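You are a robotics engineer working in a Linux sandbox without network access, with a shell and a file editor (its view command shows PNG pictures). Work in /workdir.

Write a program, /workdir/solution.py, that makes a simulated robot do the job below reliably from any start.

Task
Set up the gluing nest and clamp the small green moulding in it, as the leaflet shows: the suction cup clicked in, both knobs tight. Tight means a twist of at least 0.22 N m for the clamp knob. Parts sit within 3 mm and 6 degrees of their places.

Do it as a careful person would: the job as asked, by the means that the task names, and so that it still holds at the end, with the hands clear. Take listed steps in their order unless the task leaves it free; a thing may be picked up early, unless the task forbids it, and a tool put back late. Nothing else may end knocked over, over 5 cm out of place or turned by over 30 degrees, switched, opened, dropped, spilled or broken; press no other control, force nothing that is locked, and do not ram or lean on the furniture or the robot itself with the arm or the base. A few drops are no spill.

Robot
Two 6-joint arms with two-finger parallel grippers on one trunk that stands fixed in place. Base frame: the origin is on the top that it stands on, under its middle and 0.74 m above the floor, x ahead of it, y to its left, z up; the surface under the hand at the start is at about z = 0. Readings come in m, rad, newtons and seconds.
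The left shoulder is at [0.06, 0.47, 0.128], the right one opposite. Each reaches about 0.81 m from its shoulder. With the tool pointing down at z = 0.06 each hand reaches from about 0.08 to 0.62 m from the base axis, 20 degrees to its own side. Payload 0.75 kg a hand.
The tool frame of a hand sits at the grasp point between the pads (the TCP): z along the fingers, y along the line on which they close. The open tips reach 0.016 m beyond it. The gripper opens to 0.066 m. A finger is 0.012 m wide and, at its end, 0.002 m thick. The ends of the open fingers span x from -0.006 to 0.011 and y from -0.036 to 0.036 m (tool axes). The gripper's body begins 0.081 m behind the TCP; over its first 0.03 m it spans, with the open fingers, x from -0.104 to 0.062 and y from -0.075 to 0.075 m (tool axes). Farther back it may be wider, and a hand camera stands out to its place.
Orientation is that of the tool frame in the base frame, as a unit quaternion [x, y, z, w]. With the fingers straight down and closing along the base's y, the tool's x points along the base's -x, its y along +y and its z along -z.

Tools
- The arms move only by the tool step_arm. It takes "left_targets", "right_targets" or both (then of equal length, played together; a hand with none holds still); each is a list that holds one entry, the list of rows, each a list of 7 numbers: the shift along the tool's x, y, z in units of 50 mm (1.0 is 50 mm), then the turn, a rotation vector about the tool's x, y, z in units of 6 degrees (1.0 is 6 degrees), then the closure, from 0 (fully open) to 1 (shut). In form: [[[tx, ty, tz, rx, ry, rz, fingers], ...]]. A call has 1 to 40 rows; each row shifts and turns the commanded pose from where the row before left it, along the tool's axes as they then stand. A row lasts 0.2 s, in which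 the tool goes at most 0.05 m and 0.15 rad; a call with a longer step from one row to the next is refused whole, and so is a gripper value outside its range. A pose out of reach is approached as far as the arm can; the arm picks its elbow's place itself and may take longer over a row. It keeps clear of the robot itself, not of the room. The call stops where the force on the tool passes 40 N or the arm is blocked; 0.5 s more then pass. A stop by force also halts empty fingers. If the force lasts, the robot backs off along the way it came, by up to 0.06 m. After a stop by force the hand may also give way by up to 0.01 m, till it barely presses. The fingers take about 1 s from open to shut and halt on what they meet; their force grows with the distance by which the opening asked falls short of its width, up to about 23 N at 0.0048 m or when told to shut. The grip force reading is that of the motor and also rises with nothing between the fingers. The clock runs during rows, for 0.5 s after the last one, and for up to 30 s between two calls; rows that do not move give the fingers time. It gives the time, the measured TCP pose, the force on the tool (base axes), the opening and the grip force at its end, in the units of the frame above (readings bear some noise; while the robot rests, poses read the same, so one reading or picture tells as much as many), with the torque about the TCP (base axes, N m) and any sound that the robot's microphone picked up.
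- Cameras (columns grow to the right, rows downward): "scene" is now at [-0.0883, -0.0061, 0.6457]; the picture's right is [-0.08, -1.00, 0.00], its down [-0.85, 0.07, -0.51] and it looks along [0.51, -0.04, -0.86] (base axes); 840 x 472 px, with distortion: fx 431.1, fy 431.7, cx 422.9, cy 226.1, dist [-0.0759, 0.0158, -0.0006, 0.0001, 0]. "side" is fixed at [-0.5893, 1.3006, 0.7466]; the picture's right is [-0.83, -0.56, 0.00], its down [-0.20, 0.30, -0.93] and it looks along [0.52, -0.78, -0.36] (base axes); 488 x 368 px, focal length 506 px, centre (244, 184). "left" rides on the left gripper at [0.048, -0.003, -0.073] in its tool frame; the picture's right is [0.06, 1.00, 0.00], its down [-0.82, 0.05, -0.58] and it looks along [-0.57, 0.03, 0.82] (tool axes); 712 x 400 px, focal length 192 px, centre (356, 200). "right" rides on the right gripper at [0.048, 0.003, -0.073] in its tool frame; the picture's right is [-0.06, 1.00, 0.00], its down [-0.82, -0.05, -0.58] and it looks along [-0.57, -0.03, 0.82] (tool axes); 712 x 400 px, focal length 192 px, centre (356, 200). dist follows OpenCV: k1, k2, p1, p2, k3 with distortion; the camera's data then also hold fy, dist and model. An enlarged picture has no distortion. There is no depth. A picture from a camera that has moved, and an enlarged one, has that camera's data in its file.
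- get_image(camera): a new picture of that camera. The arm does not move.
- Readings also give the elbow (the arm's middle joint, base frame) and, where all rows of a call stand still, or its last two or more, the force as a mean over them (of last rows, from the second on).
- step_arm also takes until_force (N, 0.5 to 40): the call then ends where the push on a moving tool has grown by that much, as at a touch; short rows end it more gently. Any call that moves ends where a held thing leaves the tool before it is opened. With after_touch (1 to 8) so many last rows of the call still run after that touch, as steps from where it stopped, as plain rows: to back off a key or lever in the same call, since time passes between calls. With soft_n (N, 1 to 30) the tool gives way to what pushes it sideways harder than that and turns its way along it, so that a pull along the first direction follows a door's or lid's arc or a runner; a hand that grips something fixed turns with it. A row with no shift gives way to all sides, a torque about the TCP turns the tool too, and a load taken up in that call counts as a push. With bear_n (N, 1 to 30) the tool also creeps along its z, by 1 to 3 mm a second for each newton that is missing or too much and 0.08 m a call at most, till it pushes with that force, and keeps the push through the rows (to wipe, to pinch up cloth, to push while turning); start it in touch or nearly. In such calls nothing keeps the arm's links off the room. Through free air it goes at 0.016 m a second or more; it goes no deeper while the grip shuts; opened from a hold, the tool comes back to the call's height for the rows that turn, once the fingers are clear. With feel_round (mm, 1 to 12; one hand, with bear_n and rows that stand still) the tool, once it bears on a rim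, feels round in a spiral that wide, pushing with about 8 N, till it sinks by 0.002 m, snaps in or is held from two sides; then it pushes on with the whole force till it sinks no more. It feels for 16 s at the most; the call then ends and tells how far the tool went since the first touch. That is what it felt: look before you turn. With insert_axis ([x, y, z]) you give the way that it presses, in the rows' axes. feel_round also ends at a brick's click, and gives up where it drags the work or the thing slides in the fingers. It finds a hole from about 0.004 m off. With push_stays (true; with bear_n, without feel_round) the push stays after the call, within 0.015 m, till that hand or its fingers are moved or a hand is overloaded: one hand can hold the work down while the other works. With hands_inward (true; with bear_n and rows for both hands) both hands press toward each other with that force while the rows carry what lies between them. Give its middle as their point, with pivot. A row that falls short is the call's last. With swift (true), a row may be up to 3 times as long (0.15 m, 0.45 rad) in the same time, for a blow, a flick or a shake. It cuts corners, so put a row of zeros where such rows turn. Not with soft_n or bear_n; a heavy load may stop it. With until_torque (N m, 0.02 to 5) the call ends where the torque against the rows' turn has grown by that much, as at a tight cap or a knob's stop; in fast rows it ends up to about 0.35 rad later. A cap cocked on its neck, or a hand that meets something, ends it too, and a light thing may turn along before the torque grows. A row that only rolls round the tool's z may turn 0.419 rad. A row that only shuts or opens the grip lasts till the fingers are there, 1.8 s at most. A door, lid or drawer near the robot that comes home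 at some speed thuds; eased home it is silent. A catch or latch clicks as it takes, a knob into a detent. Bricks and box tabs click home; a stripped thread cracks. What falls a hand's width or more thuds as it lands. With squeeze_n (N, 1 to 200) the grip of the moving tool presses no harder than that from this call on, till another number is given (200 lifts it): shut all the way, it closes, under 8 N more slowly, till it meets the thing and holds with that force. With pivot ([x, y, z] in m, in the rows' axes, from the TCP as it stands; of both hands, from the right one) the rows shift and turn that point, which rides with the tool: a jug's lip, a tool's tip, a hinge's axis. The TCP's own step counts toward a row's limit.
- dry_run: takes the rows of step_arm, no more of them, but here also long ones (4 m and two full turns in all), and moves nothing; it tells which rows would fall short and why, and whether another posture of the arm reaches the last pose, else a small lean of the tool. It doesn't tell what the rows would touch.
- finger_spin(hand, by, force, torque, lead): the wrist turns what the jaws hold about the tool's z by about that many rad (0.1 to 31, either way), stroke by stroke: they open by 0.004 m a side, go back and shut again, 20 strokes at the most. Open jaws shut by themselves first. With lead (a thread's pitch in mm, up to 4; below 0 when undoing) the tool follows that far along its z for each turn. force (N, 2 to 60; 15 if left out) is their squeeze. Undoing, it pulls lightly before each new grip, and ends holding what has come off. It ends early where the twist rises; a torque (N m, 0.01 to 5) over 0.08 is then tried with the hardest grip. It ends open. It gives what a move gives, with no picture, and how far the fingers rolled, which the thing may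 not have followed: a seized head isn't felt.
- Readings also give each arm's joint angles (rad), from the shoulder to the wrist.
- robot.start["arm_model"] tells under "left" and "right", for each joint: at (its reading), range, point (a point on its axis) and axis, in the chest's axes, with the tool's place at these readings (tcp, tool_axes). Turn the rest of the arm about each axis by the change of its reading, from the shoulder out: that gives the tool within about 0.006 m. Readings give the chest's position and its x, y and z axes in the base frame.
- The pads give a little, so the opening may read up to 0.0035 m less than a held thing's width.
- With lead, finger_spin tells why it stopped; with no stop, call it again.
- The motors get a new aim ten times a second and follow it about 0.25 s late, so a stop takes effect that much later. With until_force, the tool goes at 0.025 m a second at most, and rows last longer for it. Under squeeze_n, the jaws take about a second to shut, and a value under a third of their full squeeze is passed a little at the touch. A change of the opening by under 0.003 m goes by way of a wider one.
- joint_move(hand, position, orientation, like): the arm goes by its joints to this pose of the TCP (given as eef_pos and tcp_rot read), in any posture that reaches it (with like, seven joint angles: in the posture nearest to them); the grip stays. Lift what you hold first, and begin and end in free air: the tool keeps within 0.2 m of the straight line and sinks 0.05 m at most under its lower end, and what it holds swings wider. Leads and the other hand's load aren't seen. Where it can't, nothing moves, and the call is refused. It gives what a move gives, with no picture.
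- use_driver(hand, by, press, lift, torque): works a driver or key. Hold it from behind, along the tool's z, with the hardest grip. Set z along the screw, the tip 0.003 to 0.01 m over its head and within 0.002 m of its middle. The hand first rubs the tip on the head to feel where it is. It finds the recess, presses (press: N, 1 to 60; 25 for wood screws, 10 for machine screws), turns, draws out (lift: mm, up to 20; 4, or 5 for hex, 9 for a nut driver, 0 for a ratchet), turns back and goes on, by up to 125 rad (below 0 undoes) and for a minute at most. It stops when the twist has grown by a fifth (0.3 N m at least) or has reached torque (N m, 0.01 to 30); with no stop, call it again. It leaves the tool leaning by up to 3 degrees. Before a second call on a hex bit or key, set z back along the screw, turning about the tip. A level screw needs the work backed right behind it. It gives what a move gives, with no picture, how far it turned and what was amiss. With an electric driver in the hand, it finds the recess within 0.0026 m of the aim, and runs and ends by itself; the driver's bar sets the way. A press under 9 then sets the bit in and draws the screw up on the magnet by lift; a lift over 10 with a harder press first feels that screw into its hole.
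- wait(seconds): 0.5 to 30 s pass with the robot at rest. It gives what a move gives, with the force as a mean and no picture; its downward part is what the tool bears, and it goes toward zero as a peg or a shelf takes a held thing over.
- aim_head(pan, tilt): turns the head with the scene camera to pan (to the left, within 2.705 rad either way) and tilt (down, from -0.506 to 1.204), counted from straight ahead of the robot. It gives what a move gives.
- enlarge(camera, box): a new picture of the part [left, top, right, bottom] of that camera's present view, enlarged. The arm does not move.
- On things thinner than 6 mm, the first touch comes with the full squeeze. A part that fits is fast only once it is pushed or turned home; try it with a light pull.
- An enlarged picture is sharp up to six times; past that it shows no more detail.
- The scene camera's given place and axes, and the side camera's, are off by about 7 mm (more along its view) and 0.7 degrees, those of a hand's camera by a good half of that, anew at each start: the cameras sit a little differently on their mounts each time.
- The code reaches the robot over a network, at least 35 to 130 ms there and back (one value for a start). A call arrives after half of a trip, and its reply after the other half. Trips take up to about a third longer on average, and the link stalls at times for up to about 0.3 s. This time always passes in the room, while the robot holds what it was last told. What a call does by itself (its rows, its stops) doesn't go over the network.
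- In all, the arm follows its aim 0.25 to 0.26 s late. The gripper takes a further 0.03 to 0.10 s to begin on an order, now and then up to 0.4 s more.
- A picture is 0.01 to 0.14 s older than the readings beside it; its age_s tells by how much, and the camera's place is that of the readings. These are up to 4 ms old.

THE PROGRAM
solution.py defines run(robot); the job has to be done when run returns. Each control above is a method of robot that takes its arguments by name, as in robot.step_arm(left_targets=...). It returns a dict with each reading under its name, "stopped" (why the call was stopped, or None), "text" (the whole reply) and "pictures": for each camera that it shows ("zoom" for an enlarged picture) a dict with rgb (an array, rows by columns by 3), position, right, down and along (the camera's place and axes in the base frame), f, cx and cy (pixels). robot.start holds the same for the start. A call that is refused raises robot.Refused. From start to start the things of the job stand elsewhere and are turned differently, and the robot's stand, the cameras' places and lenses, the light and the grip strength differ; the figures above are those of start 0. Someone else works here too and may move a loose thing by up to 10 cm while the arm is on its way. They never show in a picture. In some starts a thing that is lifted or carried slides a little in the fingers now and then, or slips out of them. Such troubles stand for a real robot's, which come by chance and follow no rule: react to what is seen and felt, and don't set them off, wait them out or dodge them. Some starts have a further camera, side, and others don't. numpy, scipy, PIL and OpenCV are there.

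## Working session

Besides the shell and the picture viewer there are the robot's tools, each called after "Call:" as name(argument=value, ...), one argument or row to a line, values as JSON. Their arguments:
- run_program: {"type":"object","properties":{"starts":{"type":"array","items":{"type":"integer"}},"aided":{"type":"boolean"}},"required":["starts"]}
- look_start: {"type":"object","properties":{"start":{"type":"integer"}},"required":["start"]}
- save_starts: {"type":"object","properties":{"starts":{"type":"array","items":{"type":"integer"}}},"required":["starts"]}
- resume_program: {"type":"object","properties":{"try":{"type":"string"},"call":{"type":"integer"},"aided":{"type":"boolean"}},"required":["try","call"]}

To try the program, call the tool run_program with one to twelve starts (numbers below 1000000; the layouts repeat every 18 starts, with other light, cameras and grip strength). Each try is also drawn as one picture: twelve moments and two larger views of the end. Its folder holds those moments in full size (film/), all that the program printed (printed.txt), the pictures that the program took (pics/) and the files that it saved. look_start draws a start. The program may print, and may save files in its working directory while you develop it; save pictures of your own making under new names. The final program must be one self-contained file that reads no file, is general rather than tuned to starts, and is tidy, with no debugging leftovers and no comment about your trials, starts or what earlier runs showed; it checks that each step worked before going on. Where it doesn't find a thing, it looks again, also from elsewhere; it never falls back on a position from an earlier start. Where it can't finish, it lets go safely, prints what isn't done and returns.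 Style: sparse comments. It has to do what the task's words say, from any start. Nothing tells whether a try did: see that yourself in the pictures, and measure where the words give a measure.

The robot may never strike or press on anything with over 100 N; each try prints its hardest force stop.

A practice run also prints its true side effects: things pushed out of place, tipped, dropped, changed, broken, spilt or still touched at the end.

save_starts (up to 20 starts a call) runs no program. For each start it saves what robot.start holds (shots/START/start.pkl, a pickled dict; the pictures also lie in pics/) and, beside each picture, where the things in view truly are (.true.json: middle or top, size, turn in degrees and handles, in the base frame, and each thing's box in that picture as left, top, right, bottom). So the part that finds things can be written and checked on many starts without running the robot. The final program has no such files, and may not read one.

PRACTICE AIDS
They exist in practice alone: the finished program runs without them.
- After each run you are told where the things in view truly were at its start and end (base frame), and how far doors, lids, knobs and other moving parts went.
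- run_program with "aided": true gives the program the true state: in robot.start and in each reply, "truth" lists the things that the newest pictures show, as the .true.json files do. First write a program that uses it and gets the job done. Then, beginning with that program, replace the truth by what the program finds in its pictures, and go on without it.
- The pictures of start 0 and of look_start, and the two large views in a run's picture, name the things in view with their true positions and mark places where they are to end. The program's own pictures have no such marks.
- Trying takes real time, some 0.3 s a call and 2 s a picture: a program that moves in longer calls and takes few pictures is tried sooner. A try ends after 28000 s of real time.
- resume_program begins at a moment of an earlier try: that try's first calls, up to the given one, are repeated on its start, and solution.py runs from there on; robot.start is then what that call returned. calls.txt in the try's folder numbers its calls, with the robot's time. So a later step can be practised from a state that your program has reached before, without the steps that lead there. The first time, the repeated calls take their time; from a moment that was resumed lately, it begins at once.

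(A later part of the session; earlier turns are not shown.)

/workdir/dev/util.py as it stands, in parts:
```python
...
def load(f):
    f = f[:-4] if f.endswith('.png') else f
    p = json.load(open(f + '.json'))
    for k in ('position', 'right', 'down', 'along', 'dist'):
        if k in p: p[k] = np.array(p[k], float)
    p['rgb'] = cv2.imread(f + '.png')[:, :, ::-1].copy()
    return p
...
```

```bash
cd /workdir/dev && awk '$2=="c59",$2=="c74"' ../runs/023_start14/say.txt | cut -c1-150; cat > i6.py <<'E'
import pickle, numpy as np, sys
L = pickle.load(open('../runs/%s/log.pkl' % sys.argv[1],'rb'))
for e in L:
    if e['tag']=='call' and int(sys.argv[2])<=e['call']<=int(sys.argv[3]):
        r=e['r']
        if e['a'][0]!='step_arm': print(e['call'], e['a'][0]); continue
        h = 'left' if 'left_targets' in e['kw'] else 'right'
        rows=np.array(e['kw'][h+'_targets'][0]); print(e['call'], h[0], len(rows), (rows[:,:3].sum(0)*50).round(1), round(rows[-1,6],2), r[h+'_eef_pos'], r[h+'_contact_force'], r[h+'_width'], r[h+'_gripper_force'], r.get('heard') or '', r['stopped'] or '', [(t['centre'], t.get('tilt')) for t in r.get('truth', []) if len(sys.argv) > 4 and sys.argv[4] in t['name']][:3] or '')
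E
python3 i6.py 023_start14 61 72;  python3 i6.py 023_start13 61 69; python3 i6.py 023_start16 84 92; python3 i6.py 018_start9 114 127
```

```text
61 l 4 [ 2.9 -0.6  6.9] 1.0 [0.3422, 0.044, 0.0626] [1.4, -2.0, 1.1] 0.0236 21.2   
62 l 4 [ -0.5   0.9 -21.8] 1.0 [0.3415, 0.0444, 0.0673] [3.6, -6.1, -1.2] 0.0236 21.1   
63 l 10 [ 1.8 -2.2 34.2] 1.0 [0.3423, 0.0428, 0.0588] [-0.3, -0.3, 8.2] 0.0236 21.1   
64 l 12 [0. 0. 0.] 1.0 [0.3414, 0.0436, 0.0494] [0.8, -2.5, 4.6] 0.0236 21.0 snap  
65 l 4 [ -2.9  -0.2 -16.1] 1.0 [0.3414, 0.0436, 0.0494] [3.5, -3.2, 0.2] 0.0236 21.4   
66 enlarge
67 l 3 [ 0.1  0.1 -0.5] 1.0 [0.3414, 0.0436, 0.0496] [2.4, -2.7, -1.1] 0.0236 21.1 pop  
68 l 4 [0. 0. 0.] 0.36 [0.3411, 0.0437, 0.0501] [1.5, -2.5, -1.9] 0.0414 0.0   
69 l 5 [ -2.4   1.3 -16.6] 0.36 [0.342, 0.0427, 0.0625] [0.1, 0.5, -3.2] 0.0414 0.0   
70 l 5 [  1.    2.2 -32.6] 0.36 [0.3415, 0.0441, 0.0958] [-1.1, -0.3, -2.1] 0.0414 0.0   
71 enlarge
72 l 20 [ 387.9  371.2 -113.2] 0.36 [0.2425, 0.5092, 0.2527] [3.0, 0.2, 1.0] 0.0414 0.0   
61 r 6 [1.1 1.3 1.4] 1.0 [0.2896, 0.0023, 0.0524] [-0.2, -0.2, 2.1] 0.0245 33.4   
62 enlarge
63 r 3 [ 0.1 -0.1  3. ] 1.0 [0.2897, 0.0022, 0.0515] [0.6, -0.8, 9.2] 0.0245 33.2 snap  
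64 r 3 [-0.   0.  -5.6] 1.0 [0.2897, 0.0024, 0.0514] [0.6, 1.8, 6.6] 0.0245 33.1   
65 r 4 [0. 0. 0.] 0.36 [0.2894, 0.0025, 0.0513] [1.1, 1.7, -0.5] 0.0425 0.1   
66 r 3 [ -0.5   0.5 -11.2] 0.36 [0.2885, 0.0014, 0.0584] [-2.3, -4.8, -1.4] 0.0425 0.0   
67 r 8 [ -3.5   2.4 -57.8] 0.36 [0.2884, 0.0038, 0.097] [-0.2, -0.2, -2.5] 0.0425 0.1   
68 enlarge
69 r 16 [199.2  24.3  17.3] 0.15 [0.2013, -0.1711, 0.0856] [-0.6, -0.1, 1.2] 0.0563 0.0   
84 l 5 [-12.5  -0.2 -10. ] 1.0 [0.2306, -0.0475, 0.0497] [0.7, -2.6, -1.4] 0.0248 31.8   
85 enlarge
86 l 3 [2.  0.1 2.3] 1.0 [0.2303, -0.0469, 0.0485] [-0.1, -4.8, -0.7] 0.0248 31.7 snap  
87 l 3 [-2.9 -0.1 -2.7] 1.0 [0.23, -0.0467, 0.0485] [1.8, -3.3, -6.0] 0.0248 31.8   
88 l 4 [0. 0. 0.] 0.36 [0.2297, -0.0476, 0.0492] [-0.7, -5.0, -1.6] 0.0419 0.0   
89 l 5 [-12.6  -3.2 -11.4] 0.36 [0.23, -0.049, 0.061] [-0.6, -0.5, -2.0] 0.0419 0.0   
90 l 5 [-20.9  -0.7 -25.7] 0.36 [0.2303, -0.0488, 0.0962] [0.9, 0.5, -1.4] 0.0419 0.0   
91 enlarge
92 l 26 [ 73.3 595.  -45.8] 0.36 [0.2496, 0.4923, 0.2511] [2.2, -0.4, 1.2] 0.0419 0.1   
114 l 7 [-0.2 -0.6 12.1] 1.0 [0.3399, 0.0415, 0.0543] [1.0, -1.5, 1.9] 0.0242 32.6   
115 l 5 [0.2 0.8 5. ] 1.0 [0.34, 0.0414, 0.0491] [-0.4, -0.5, 4.2] 0.0242 33.2   
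116 enlarge
117 l 3 [ 0.1 -0.1  3. ] 1.0 [0.3401, 0.0411, 0.0478] [0.8, -0.4, 13.2] 0.0242 33.2   
118 l 3 [ 0.1 -0.1  3. ] 1.0 [0.3402, 0.0411, 0.0478] [-2.6, 1.5, 15.5] 0.0242 32.9   
119 l 3 [ 0.1 -0.1  3. ] 1.0 [0.3402, 0.0411, 0.0478] [-2.6, 3.1, 17.8] 0.0242 33.3   
120 l 3 [ 0.1 -0.1  3. ] 1.0 [0.3402, 0.0412, 0.0478] [-4.1, 5.6, 20.7] 0.0242 33.2   
121 l 3 [ 0.1 -0.1  3. ] 1.0 [0.3402, 0.0412, 0.0478] [-5.7, 6.6, 22.3] 0.0242 33.5   
122 l 3 [ 0.1 -0.1  3. ] 1.0 [0.3402, 0.0412, 0.0478] [-6.1, 9.0, 24.6] 0.0242 32.9   
123 l 3 [ -1.1   0.3 -18.1] 1.0 [0.34, 0.0411, 0.0479] [-1.3, 2.4, 5.2] 0.0242 33.1   
124 l 4 [0. 0. 0.] 0.36 [0.3393, 0.041, 0.0473] [-1.4, 0.0, 0.4] 0.0422 0.1   
125 l 5 [ -6.5   1.2 -34.6] 0.36 [0.3391, 0.0414, 0.0576] [-0.8, 0.6, -2.9] 0.0422 0.1   
126 l 5 [ -2.2   0.4 -33.9] 0.36 [0.3385, 0.0403, 0.0923] [-0.1, 0.3, -2.7] 0.0422 0.0   
127 enlarge
```

```bash
cd /workdir; ls; wc -l src/*.py; cat dev/mk.sh
```

```text
__pycache__
dev
listtruth.py
pics
runs
shots
solution.py
src
start0
   99 src/a_geom.py
  127 src/b_shape.py
  188 src/c_vision.py
  171 src/d_models.py
  270 src/e_arm.py
  110 src/f_parts.py
  247 src/g_plan.py
  187 src/h_find.py
  436 src/i_job.py
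 1835 total
#!/bin/bash
# mk.sh extra files...: development build
cd /workdir; cat src/[a-y]_*.py dev/devlog.py "$@" > solution.py; python3 -m py_compile solution.py
```

```bash
cd /workdir; cat src/e_arm.py
```

```text
# The arms. "Read" joints are the motors'; true poses come from them through the fitted errors.

UPPER_ARM, FOREARM, HAND, CRANK = 0.30585, 0.30, 0.1997, 0.1959
JOINT_LOW = np.array([-2.6, -1.7, 0.5, -1.9, 0.3, -2.95])
JOINT_HIGH = np.array([2.6, 1.15, 2.95, 1.9, 2.12, 2.95])
ERROR_SIZES = np.r_[np.array([12, 12, 5]) * MM, np.array([0.5, 0.5, 1.2]) * DEG,
                    np.array([0.6, 0.4, 0.3, 2.7, 1.5, 3.5]) * DEG, np.array([3, 3, 4]) * MM, np.full(3, 0.25 * DEG)]
ROW_UNITS = np.repeat([0.05, 6 * DEG], 3)
REVERSAL_COSTS = np.array([0.15, 1.5, 0.6, 0.15, 0.2, 0.05])


class Trouble(Exception):
    """A step went wrong; it may be tried again."""


class Arm(Camera):
    def __init__(self, robot, name):
        super().__init__(robot, name)
        self.side = 1 if name == 'left' else -1
        self.shoulder = np.array([0.06, 0.47 * self.side, 0.128])
        self.signs = np.array([-self.side, 1, 1, -self.side, 1, -self.side])
        self.errors, self.cov = np.zeros(18), np.diag(ERROR_SIZES ** 2)
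        self.sightings, self.tip_fit, self.sounds = [], None, ''
        self.bias, self.slack = np.zeros(6), np.zeros(6)
        self.take(robot.start)
        self.command, self.closure, self.adrift = self.q.copy(), 0.0, False
        self.lens = inv(self.forward(self.q)) @ given_pose(robot.start['pictures'][name])

    def links(self, q):
        turn = rot_z(q[0])
        elbow = self.shoulder + turn @ rot_y(q[1] + CRANK)[:, 2] * UPPER_ARM
        fore = turn @ rot_y(q[1] + q[2])
        return elbow, elbow + fore[:, 2] * FOREARM, fore @ rot_z(q[3]) @ rot_y(q[4]) @ rot_z(q[5])

    def forward(self, q):
        _, wrist, R = self.links(q)
        return frame(R, wrist + R[:, 2] * HAND)

    def inverse(self, T):
        """Joint angles for a pose or a stack of poses."""
        x, y, z = np.moveaxis(T[..., :3, 3] - T[..., :3, 2] * HAND - self.shoulder, -1, 0)
        bend = np.arccos(np.clip((x * x + y * y + z * z - UPPER_ARM ** 2 - FOREARM ** 2) / (2 * UPPER_ARM * FOREARM), -1, 1))
        waist = np.arctan2(y, x)
        lean = np.arctan2(np.hypot(x, y), z) - np.arctan2(FOREARM * np.sin(bend), UPPER_ARM + FOREARM * np.cos(bend))
        fore = Rotation.from_euler('ZY', np.c_[np.ravel(waist), np.ravel(lean + bend)]).as_matrix()
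        M = fore.swapaxes(1, 2).reshape(T.shape[:-2] + (3, 3)) @ T[..., :3, :3]
        return np.stack([waist, lean - CRANK, bend + CRANK, np.arctan2(M[..., 1, 2], M[..., 0, 2]),
                         np.arccos(np.clip(M[..., 2, 2], -1, 1)), np.arctan2(M[..., 2, 1], -M[..., 2, 0])], -1)

    def true_pose(self, q, errors=None):
        e = self.errors if errors is None else errors
        return shifted(twist(e[:6]) @ shifted(self.forward(q + e[6:12]), -self.shoulder), self.shoulder)

    def joints_for(self, T):
        e = self.errors
        return self.inverse(frame(p=self.shoulder) @ inv(twist(e[:6])) @ frame(p=-self.shoulder) @ T) - e[6:12]

    def camera_pose(self, q, errors=None):
        e = self.errors if errors is None else errors
        return self.true_pose(q, e) @ self.lens @ twist(e[12:])

    @property
    def pose(self):
        return self.true_pose(self.q)

    @property
    def viewpoint(self):
        return self.camera_pose(self.q)

    def take(self, reply):
        q = np.array(reply[self.name + '_joint angles'])[[0, 1, 3, 4, 5, 6]] * self.signs
        p = self.forward(q)[:3, 3]
        J = np.array([self.forward(q + d)[:3, 3] - p for d in np.eye(6) * 1e-5]).T / 1e-5
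        self.q = q + J.T @ np.linalg.solve(J @ J.T + 0.05 * np.eye(3), np.array(reply[self.name + '_eef_pos']) - p)
        self.width = reply[self.name + '_width']
        self.push, self.twist = reply[self.name + '_contact_force'][2], reply[self.name + '_ft_torque'][2]
        self.sounds += str(reply.get('heard', ''))

    def blockers(self, pose=None):
        pose = self.pose if pose is None else pose
        return [(FINGERS[side], pose @ frame(p=[0, side * self.width / 2, 0])) for side in (1, -1)]

    # Calibration

    def camera_spread(self, T):
        """How unsure the pose T is as seen from the hand's camera."""
        seen = inv(self.camera_pose(self.q)) @ T
        J = np.array([untwist(inv(seen) @ inv(self.camera_pose(self.q, self.errors + d)) @ T) for d in np.eye(18) * 1e-5]).T / 1e-5
        return J @ self.cov @ J.T

    def doubt(self, T):
        """How unsure the hand's true place would be at T."""
        q = self.joints_for(T)
        J = np.array([self.true_pose(q, self.errors + d)[:3, 3] - T[:3, 3] for d in np.eye(18) * 1e-4]).T / 1e-4
        return np.trace(J @ self.cov @ J.T)

    def learn_fingertips(self):
        view = self.look(apply(self.pose, [0, 0, 0.004]), 0.03)
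        fit = locate(view, fingertip_edges(self.width), self.pose, spread(4, 0.4), rounds=2)
        say('  tips', self.name, fit.share, fit.count)  #dev
        if fit.share > 0.6:
            self.tip_fit = inv(view.pose) @ fit.pose, weights(fit.info, 0.3, 0.3)
        return fit.share > 0.6

    def learn_plate(self, plate, blockers):
        view = self.look()
        cov = self.camera_spread(plate) + spread(0.7, 0.15)
        fit = locate(view, PLATE, plate, cov, blockers + self.blockers(), rounds=1 if len(self.sightings) > 3 else 3)
        before = self.pose  #dev
        if fit.share > 0.55 and fit.count > 100:
            self.sightings.append((self.q.copy(), inv(view.pose) @ fit.pose, weights(fit.info, 0.25, 0.06)))
            self.fit_errors(plate)
        say('  plate', self.name, fit.share, fit.count, 'moved', (self.pose[:3, 3] - before[:3, 3]) * 1e3)  #dev

    def fit_errors(self, plate):
        def misfits(e):
            rows = [W @ untwist(inv(seen) @ inv(self.camera_pose(q, e)) @ plate) for q, seen, W in self.sightings]
            if self.tip_fit:
                rows.append(self.tip_fit[1] @ untwist(inv(self.tip_fit[0]) @ inv(self.lens @ twist(e[12:]))))
            return np.array(rows)

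        for k in range(3 if len(self.sightings) < 7 else 1):
            r = misfits(self.errors)
            J = np.array([(misfits(self.errors + d) - r).ravel() for d in np.eye(18) * 1e-6]).T / 1e-6
            trust = np.repeat(1 / (1 + (r ** 2).sum(1) / 25), 6) if k or len(self.sightings) >= 7 else np.ones(r.size)
            self.cov = np.linalg.inv(J.T @ (J * trust[:, None]) + np.diag(ERROR_SIZES ** -2))
            self.errors = self.errors - self.cov @ (J.T @ (r.ravel() * trust) + self.errors / ERROR_SIZES ** 2)

    # Motion

    def play(self, rows, **options):
        """Runs rows, and tells whether a twist stopped them. After a stop the robot's aim is only roughly known."""
        for k in range(0, len(rows), 40):
            targets = [[[*map(float, row), self.closure] for row in rows[k:k + 40]]]
            reply = self.robot.step_arm(**{self.name + '_targets': targets}, **options)
            self.take(reply)
            stopped = reply['stopped'] or 'out of reach' * ('out of reach' in reply['text'])
            if 'torque grew' in stopped:
                self.command[5], self.adrift = self.q[5], True
                return True
            if stopped:
                self.slack, self.adrift = np.zeros(6), True
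                self.command = self.q + self.lead(self.q, self.slack)
                raise Trouble('the %s arm was stopped (%s)' % (self.name, stopped))
        return False

    def send(self, commands, rest=0):
        """Runs through commanded joint angles, a row each or more."""
        rows, last = [], self.forward(self.command)
        for goal in map(self.forward, commands):
            step, start = untwist(inv(last) @ goal), last
            n = int(max(norm(step[:3]) / 0.049, norm(step[3:]) / 0.148)) + 1
            for k in range(1, n + 1):
                T = between(start, goal, k / n)
                rows.append(untwist(inv(last) @ T) / ROW_UNITS)
                last = T
        self.command = np.array(commands[-1])
        self.play(rows + [np.zeros(6)] * rest)

    def jiggle(self, radius):
        T = self.forward(self.command)
        ring = [self.inverse(shifted(T, rot_z(a)[:, 0] * radius)) for a in np.arange(9) * np.pi / 4]
        self.send(ring + [self.command], 2)
        self.slack = np.zeros(6)

    def roll(self, turn, pace=0.41, rest=0, **options):
        n = int(abs(turn) / pace) + 1
        self.command[5] += turn
        return self.play([np.eye(6)[5] * turn / n / ROW_UNITS] * n + [np.zeros(6)] * rest, **options)

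    def lead(self, q, slack):
        """How far each joint's aim must lie beyond it against sag and friction, by the way it moves."""
        load = UPPER_ARM * np.sin(q[1] + CRANK) + 0.6 * FOREARM * np.sin(q[1] + q[2])
        sag = np.array([0, -3 - 60 * load, -7, 0, 1, 0])
        friction = np.array([2.2, 8.5 + 30 * max(load, 0), 7, 1.7, 3.5, 2.2])
        return self.bias + (sag + slack * friction) * 1e-3

    def run(self, path, rest=0, free=True):
        """Follows read joint angles."""
        at, slack, aim, commands, moved = self.q, self.slack, self.command, [], np.zeros(6, bool)
        for q in path:
            moves = np.abs(q - at) > 0.5e-3
            slack, before = np.where(moves, np.sign(q - at), slack), slack
            if not commands and (slack != before)[1:3].any():
                commands += [np.where(moves, at + self.lead(at, 0.9 * slack + 0.1 * before), aim)] * 2
            at, moved = np.where(moves, q, at), moved | moves
            aim = np.where(moves, at + self.lead(at, slack), aim)
            commands.append(aim)
        self.send(commands, rest)
        note('run', self.name, at=at, q=self.q, slack=slack, old=self.slack, play=self.bias, cmd=self.command, free=free, n=len(commands))  #dev
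        self.slack = slack
        if free and norm((self.forward(at) - self.forward(self.q))[:3, 3]) > 0.012:
            self.adrift = True
        elif free:
            self.bias = np.clip(self.bias + 0.6 * moved * (at - self.q), -0.02, 0.02)

    def spared(self, T, point):
        """Joint angles that bring the point nearly to T without turning joints back for a trifle."""
        q = self.joints_for(T)
        step = q - self.q
        reversing = np.flatnonzero((step * self.slack < 0) & (np.abs(step) < 0.012))
        at = T @ frame(p=point)
        J = np.array([untwist(shifted(self.true_pose(q + d) @ frame(p=point), -at[:3, 3]) @ frame(at[:3, :3].T))
                      for d in np.eye(6) * 1e-5]).T / 1e-5 / np.array([0.7 * MM] * 2 + [2 * MM] + [0.7 * DEG] * 3)[:, None]
        best = np.inf, q
        for held in itertools.chain(*(itertools.combinations(reversing, n) for n in range(len(reversing) + 1))):
            change, free = -step, ~np.isin(range(6), held)
            change[free] = np.linalg.lstsq(J[:, free], -J[:, ~free] @ change[~free], rcond=None)[0]
            cost = norm(J @ change) ** 2 + REVERSAL_COSTS @ ((step + change) * self.slack < -0.5e-3)
            if cost < best[0]:
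                best = cost, q + change
        return best[1]

    def glide(self, T, step=12 * MM, point=PINCH, rest=1, free=True):
        """Moves along a straight line."""
        start = self.pose
        d = untwist(inv(start) @ T)
        n = int(max(norm(d[:3]) / step, norm(d[3:]) / (8 * step))) + 1
        path = np.array([self.joints_for(between(start, T, k / n)) for k in range(1, n + 1)])
        if ((path < JOINT_LOW - 0.07) | (path > JOINT_HIGH + 0.07)).any():
            raise Trouble('out of the %s arm\'s reach' % self.name)
        end = self.spared(T, point)
        path += np.outer(np.arange(1, n + 1) / n, end - path[-1])
        path[:, np.abs(end - self.q) < 0.5e-3] = self.q[np.abs(end - self.q) < 0.5e-3]
        self.run(path, rest, free)

    def miss(self, T, point=PINCH):
        """Sideways and upward error of a point that rides with the tool."""
        d = apply(self.pose, point) - apply(T, point)
        return norm(d[:2]), d[2]

    def sink(self, T, point=PINCH, side=0.8 * MM):
        """Comes down to just over T in ever shorter steps, which keep the joints' friction on one side."""
        for _ in range(8):
            off, height = self.miss(T, point)
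            note('sink', off=off, height=height)  #dev
            if off < side and -2 * MM < height < 2 * MM:
                return
            side += 0.08 * MM
            if off > 6 * MM:
                aim = max(height - MM, 0)
            elif height > 2 * MM:
                aim = height * 0.3 if height > 5 * MM else 0
            else:
                aim = height - 0.7 * MM if height > -MM else 2 * MM
            self.glide(raised(T, aim), 5 * MM, point)
        off, height = self.miss(T, point)
        if off > side + MM or abs(height) > 4 * MM:
            self.adrift = True
            raise Trouble('the %s hand does not come to its place' % self.name)

    def jaws(self, opening, rest=1):
        self.closure = float(np.clip(1 - opening / FULL_OPENING, 0, 1))
        self.play([np.zeros(6)] * rest)

    def jump(self, T):
        """Goes to a pose by the robot's own joint move."""
        q = self.joints_for(T)
        read = self.forward(q)
        like = np.insert(q * self.signs, 2, 0).tolist()
        self.take(self.robot.joint_move(hand=self.name, position=read[:3, 3].tolist(), like=like,
                                        orientation=Rotation.from_matrix(read[:3, :3]).as_quat().tolist()))
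        self.command, self.slack, self.adrift = q, np.zeros(6), False


def weights(info, mm, deg):
    """The root of an information matrix, with a floor under the errors."""
    return np.linalg.cholesky(np.linalg.inv(np.linalg.inv(info + np.eye(6)) + spread(mm, deg))).T
```

```bash
cd /workdir; sed -n 1,330p src/i_job.py
```

```text
CUP_PUSH = 24.0
KNOB_TWIST, KNOB_SWING, KNOB_PITCH, KNOB_RUN = 0.37, 2.7, 1.25 * MM, 8 * MM


def park_pose(arm):
    return frame(DOWN, [0.25, 0.5 * arm.side, 0.25])


class Job:
    def __init__(self, robot):
        self.robot, self.head, self.room = robot, Head(robot), None
        self.arms = [Arm(robot, 'left'), Arm(robot, 'right')]
        self.busy = self.load = self.grip = self.last_seen = self.trouble = None

    def attempt(self, step, *arguments):
        try:
            step(*arguments)
            return True
        except (Trouble, self.robot.Refused) as trouble:
            say('TROUBLE', step.__name__, trouble)  #dev
            self.trouble = Trouble(str(trouble))
            return False

    # Getting to know the room and the arms

    def survey(self):
        def look_round(pan, tilt):
            self.head.aim(pan, tilt)
            self.room = find_room(self.head)

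        for arm in self.arms:
            arm.jump(park_pose(arm))
        if not any(self.attempt(look_round, *aim) for aim in ((0, 1.05), (0.08, 0.97), (-0.08, 1.12), (0, 1.02))):
            raise self.trouble
        find_parts(self.room, self.head)
        for arm in self.arms:
            self.calibrate(arm)
        self.hunt([kind for kind, _ in STEPS])

    def is_roomy(self, arm, T):
        return pose_costs(arm, T, 0) < 4 and self.room.arm_clearance(arm, arm.joints_for(T)) > 0.025

    def calibrate(self, arm):
        """Looks at the plate from where the hand's true place is the least sure."""
        plate, poses = self.room.plate, []
        for _ in range(600):
            p = apply(plate, [RNG.uniform(-0.12, 0.04), arm.side * RNG.uniform(-0.08, 0.18), RNG.uniform(0.11, 0.15)])
            to = plate[:3, 3] - p
            turn, tilt, lean = RNG.uniform(-1, 1, 3) * [1.2, 0.5, 0.2]
            T = frame(rot_z(np.arctan2(to[1], to[0]) + turn) @ DOWN @ rot_y(tilt) @ rot_x(lean), p)
            x, y, z = apply(inv(arm.camera_pose(arm.joints_for(T))), plate[:3, 3])
            if len(poses) < 25 and abs(x) < 0.9 * z and abs(y) < 0.55 * z and self.is_roomy(arm, T):
                poses.append(T)
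        while not (arm.tip_fit or arm.learn_fingertips()) or len(arm.sightings) < 4:
            if not poses:
                raise Trouble('the %s hand\'s camera could not be calibrated' % arm.name)
            poses.sort(key=arm.doubt)
            if self.attempt(self.travel, arm, poses.pop()):
                arm.learn_plate(plate, self.room.blockers())

    def lookout(self, spot):
        """Brings a hand's camera to where it sees a spot, and looks for parts from there."""
        options = []
        for arm, turn, back in itertools.product(self.arms, np.arange(0, 360, 20) * DEG, (0.04, 0.1, 0.16, 0.22)):
            T = frame(rot_z(turn) @ DOWN, np.r_[spot[:2], 0.13] - rot_z(turn)[:, 0] * back)
            options.append((pose_costs(arm, T, 0) + 6 * back + RNG.uniform(0, 0.8) + 0.3 * (arm is not self.busy), arm, T))
        for _, arm, T in sorted(options, key=lambda option: option[0]):
            eye = arm.camera_pose(arm.joints_for(T))[:3, 3]
            hidden = any(shape.hides(apply(inv(P), [spot]), apply(inv(P), eye))[0] for shape, P in self.room.furniture + TRUNK)
            if not hidden and self.is_roomy(arm, T):
                self.travel(arm, T)
                return find_parts(self.room, arm)

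    def hunt(self, kinds):
        """Looks for lacking parts: where one seemed to be or was last seen, with the head, then all over the table."""
        room, near, followed = self.room, self.last_seen, []
        spots = [*apply(room.furniture[0][1], [(0.1, 0.26, 0.02), (0.1, -0.26, 0.02)]),
                 *apply(room.plate, [(x, y, 0) for x in (0.15, -0.06) for y in (0.28, 0, -0.28)])]
        if near is not None:
            spots = [near * [1, 1, 0] + [0, 0, 0.03], None, *sorted(spots, key=lambda spot: norm(spot - near))]
        while spots and any(map(room.lacks, kinds)):
            room.hints.sort(key=lambda hint: -hint[1].merit())
            fresh = [fit.pose[:3, 3] for kind, fit in room.hints
                     if room.lacks(kind) and all(norm(fit.pose[:3, 3] - spot) > 0.04 for spot in followed)]
            if fresh and len(followed) < 4:
                followed.append(fresh[0])
                spots.insert(0, fresh[0] * [1, 1, 0] + [0, 0, 0.03])
            spot = spots.pop(0)
            say('HUNT', [kind.name for kind in kinds if room.lacks(kind)], spot)  #dev
            if spot is not None:
                self.attempt(self.lookout, spot)
            elif self.attempt(self.park):
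                find_parts(room, self.head)
        for kind, fit in sorted(room.hints, key=lambda hint: -hint[1].merit()):
            if kind in kinds:
                room.add(kind, fit.pose)
        room.hints = []

    # Moving about

    def travel(self, arm, T):
        if self.busy is not arm:
            self.park()
        self.busy = arm
        for _ in range(2):
            if arm.adrift:
                arm.jump(raised(arm.pose, 0.008))
            arm.run(self.room.route(arm, T, self.load), rest=2)
            if not arm.adrift:
                return

    def park(self):
        if self.busy:
            self.travel(self.busy, park_pose(self.busy))
            self.busy = None

    def hand_clearance(self, arm, height):
        """The room round the fingers and their load, were they so much higher."""
        T, (part, held) = raised(arm.pose, height), self.load or (None, None)
        bodies = fingers_at(T, arm.width) + ([(part.kind.shape, T @ held)] if part else [])
        return min(self.room.clearance(bodies, part), *(lowest(*body) for body in bodies))

    def rise(self, arm, height):
        """Lifts the hand by so much, and farther till it and its load are clear."""
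        start = arm.pose
        while height < 0.09 and self.hand_clearance(arm, height) < 8 * MM:
            if self.room.arm_clearance(arm, arm.joints_for(raised(start, height + 0.01))) < 4 * MM:
                break
            height += 0.01
        if height > 0.015:
            arm.glide(raised(start, 0.012), 4 * MM, rest=0)
        if height > 0:
            arm.glide(raised(start, height), rest=2)

    # Taking

    def lose(self, part, why):
        self.room.parts.remove(part)
        self.load, self.last_seen = None, part.centre
        raise Trouble('the %s %s' % (part.kind.name, why))

    def sight(self, arm, part):
        """Finds a part anew with the hand's camera."""
        room, kind = self.room, part.kind
        view = arm.look(part.centre, kind.shape.radius + 0.015)
        groups = itertools.chain([[part.pose] * 2], guesses(room, kind, view, view.pixel(part.centre)))
        fit = identify(room, view, kind, groups, room.stands + room.blockers(part) + arm.blockers(), 4, part)
        say('  sight', kind.name, fit.share, fit.count, np.array(kind.apart(fit.pose, part.pose)) * [1e3, 57.3], 'z', fit.pose[2, 3] * 1e3, fit.pose[2, 2])  #dev
        note('fit', 'sight', kind.name, cam=view.pose, prior=part.pose, fit=fit.pose)  #dev
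        if fit.merit() < LIKELY:
            room.phantoms.append(part)
            self.lose(part, 'is not where it was')
        part.pose = kind.nearest(fit.pose, part.pose)

    def reach(self, plan):
        """Comes down on a part and shuts the jaws."""
        room, arm, part, grasp = self.room, plan.arm, plan.part, plan.grasp
        arm.closure = 1 - plan.opening / FULL_OPENING
        self.travel(arm, raised(plan.start @ grasp.pose, TAKE_RISE))
        part.pose = plan.start
        self.sight(arm, part)
        T, (shift, turn) = part.pose @ grasp.pose, part.kind.apart(part.pose, plan.start)
        opening = room.room_cost(arm, T, TAKE_RISE, grasp.width, part)[1]
        if shift > 0.012 or turn > 15 * DEG or opening is None:
            raise Trouble('the %s lies otherwise than planned' % part.kind.name)
        arm.closure = 1 - opening / FULL_OPENING
        arm.glide(raised(T, 0.03))
        arm.sink(T, side=MM)
        arm.jaws(0, 5)
        say('  width', arm.width * 1e3, 'of', grasp.width * 1e3, 'miss', np.array(arm.miss(T)) * 1e3)  #dev

    def take(self, plan):
        arm, part = plan.arm, plan.part
        self.reach(plan)
        held = inv(arm.pose) @ part.pose
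        held[1, 3] -= apply(held @ plan.grasp.pose, PINCH)[1]
        self.load, self.grip = (part, held), plan.grasp.width
        self.rise(arm, 0.04)
        self.examine(arm)

    def examine(self, arm):
        """Checks that the load is still held, and measures how."""
        part, held = self.load
        kind, pinch = part.kind, arm.pose @ frame(p=PINCH)
        T = part.pose = arm.pose @ held
        if arm.width < 0.004:
            self.lose(part, 'is not in the hand')
        view = arm.look(part.centre, kind.shape.radius + 0.012)
        for mm, deg in (([2, 0.7, 2], [1.5, 5, 3]), ([5, 1, 5], [3, 14, 6]), ([8, 2, 8], [8, 30, 15])):
            cov = spread_at(T, pinch, mm, deg) + kind.spin
            fit = locate(view, kind.shape, T, cov, arm.blockers() + self.room.stands[:1], rounds=2)
            say('  in hand', fit.share, fit.count, untwist(inv(pinch) @ kind.nearest(fit.pose, T) @ inv(T) @ pinch) * [1e3, 1e3, 1e3, 57, 57, 57], 'w', arm.width * 1e3)  #dev
            note('fit', 'inhand', kind.name, cam=view.pose, prior=T, fit=fit.pose)  #dev
            if fit.share > 0.62 and fit.count > 18:
                part.pose = kind.nearest(fit.pose, T)
                self.load = part, inv(arm.pose) @ part.pose
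                return
        raise Trouble('the %s sits badly in the hand' % kind.name)

    # Setting down

    def best_turn(self, arm, goal, rise):
        part, held = self.load
        return self.room.best_pose(arm, part, Grasp(inv(held), self.grip, 0), part.kind.variants(goal), rise, 2 * HARDEST)

    def bring(self, arm, goal, entry):
        """Carries the load to over a goal. Returns the opening for letting go there."""
        _, goal, opening = self.best_turn(arm, goal, entry + GIVE_RISE)
        if goal is None:
            raise Trouble('the %s cannot be set down as it is held' % self.load[0].kind.name)
        self.travel(arm, raised(goal @ inv(self.load[1]), entry + GIVE_RISE))
        return opening

    def let_go(self, arm, opening):
        arm.jaws(opening, 4)
        self.load = None
        self.rise(arm, 0.045)

    def set_down(self, arm, goal):
        opening = self.bring(arm, goal, 0)
        self.examine(arm)
        part, held = self.load
        part.pose = part.kind.nearest(goal, part.pose)
        T, point = part.pose @ inv(held), apply(held, part.kind.centre)
        arm.sink(raised(T, 3 * MM), point, 2 * MM)
        arm.glide(raised(T, -MM), 2 * MM, point, free=False)
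        self.let_go(arm, opening)

    def put_aside(self, arm):
        self.rise(arm, 0)
        stopovers = self.room.stopovers(self.arms, self.load[0])
        self.set_down(arm, min(stopovers, key=lambda T: self.best_turn(arm, T, GIVE_RISE)[0]))

    def put_here(self, arm):
        """Lowers the load onto whatever is under it."""
        part = self.load[0]
        depth = next(depth for depth in np.arange(0, 0.6, 0.002) if self.hand_clearance(arm, -depth) < MM)
        self.attempt(arm.glide, raised(arm.pose, -depth), 5 * MM)
        part.pose = arm.pose @ self.load[1]
        self.let_go(arm, arm.width + 0.016)

    def recover(self):
        """Frees the working hand after a trouble."""
        for step in (self.put_aside, self.put_here):
            if self.load:
                self.attempt(step, self.busy)
        if self.busy:
            if 0.004 < self.busy.width and self.busy.closure == 1:
                self.busy.jaws(self.busy.width + 0.01, 4)
            self.attempt(self.rise, self.busy, 0)

    # Fitting

    def lower(self, arm, T, foot, step):
        """Tells whether the load gets down to T. A chamfer may hold it up, or just the joints' friction."""
        aim = T
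        arm.glide(aim, step, foot, free=False)
        for radius in (3, 3.5, 4):
            off, lag = arm.miss(T, foot)
            say('  lower', (apply(arm.pose, foot) - apply(T, foot)) * 1e3, 'ang', untwist(arm.pose @ inv(T))[3:] / DEG, 'F', arm.push)  #dev
            if lag < 2.7 * MM or off > 3.5 * MM:
                break
            if arm.push > 7:
                arm.jiggle(radius * MM)
                say('  JIGGLE', arm.miss(T, foot)[1] * 1e3)  #dev
            else:
                aim = raised(aim, MM - lag)
                arm.glide(aim, step, foot, free=False)
        return arm.miss(T, foot)[1] < 4.5 * MM

    def insert(self, arm, goal, entry):
        """Lowers the load onto its seat, which it first meets `entry` above. Returns the opening for letting go."""
        room, part = self.room, self.load[0]
        kind = part.kind
        heights = [KNOB_RUN] if kind is KNOB else [entry - 8 * MM] + [4 * MM] * int(entry > 0.016) + [-MM]
        for _ in range(4):
            opening = self.bring(arm, goal, entry)
            arm.learn_plate(room.plate, room.blockers(part) + [(kind.shape, arm.pose @ self.load[1])])
            self.examine(arm)
            goal, held = kind.nearest(goal, part.pose), self.load[1]
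            T, foot = goal @ inv(held), held[:3, 3]
            arm.sink(raised(T, entry + 3.5 * MM), foot)
            if all(self.lower(arm, raised(T, h), foot, (4 if 0 < h < entry - 0.016 else 2) * MM) for h in heights):
                self.examine(arm)
                shift, turn = kind.apart(part.pose, raised(goal, max(heights[-1], 0)))
                say('  placed', shift * 1e3, turn / DEG)  #dev
                if shift < 3 * MM and turn < 6 * DEG:
                    return opening
            say('  BLOCKED')  #dev
            room.failures.append(T)
            arm.glide(raised(T, entry + GIVE_RISE), 5 * MM, foot, rest=2)
            self.examine(arm)
        raise Trouble('the %s does not go onto its seat' % kind.name)

    def click_in(self, arm, cup):
        """Presses ever harder till the cup is heard to snap, or has borne far more than that takes."""
        start = arm.pose
        for _ in range(16):
            cup.fast = 'snap' in arm.sounds or arm.push > CUP_PUSH
            if cup.fast or arm.miss(start)[1] < -6 * MM:
                break
            arm.send([arm.inverse(raised(arm.forward(arm.command), -3 * MM))], 2)
            say('  press', arm.push, arm.sounds)  #dev
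        arm.send([arm.q + arm.lead(arm.q, arm.slack)], 2)

    def press_cup(self, plan):
        arm, cup, R = plan.arm, plan.part, (plan.start @ plan.grasp.pose)[:3, :3]
        T = frame(R, apply(cup.pose, [0, 0, CUP.height]) - R @ PINCH)
        arm.closure, arm.sounds = 1.0, ''
        self.travel(arm, raised(T, 0.03))
        arm.sink(raised(T, 8 * MM))
        arm.glide(T, 2 * MM, free=False)
        self.click_in(arm, cup)
        self.let_go(arm, 0.04)

    def knob_height(self, arm, knob, goal):
        view, prior = arm.look(knob.centre, 0.04), raised(goal, 3 * MM)
        fit = locate(view, KNOB.shape, prior, spread([1, 1, 4], [1.5, 1.5, 11]), arm.blockers(), rounds=3)
        say('  knob', fit.share, fit.count, (fit.pose[:3, 3] - goal[:3, 3]) * 1e3, fit.pose[2, 2])  #dev
        note('fit', 'knob', 'knob', cam=view.pose, prior=prior, fit=fit.pose)  #dev
        if fit.merit() < 0.4:
            self.lose(knob, 'is not seen on its stud')
        return fit.pose[2, 3] - goal[2, 3]

    def regrip(self, arm, knob, roll):
        """Opens, rolls back and comes back over the knob's axis."""
        arm.jaws(0.046)
        arm.roll(roll - arm.q[5])
```

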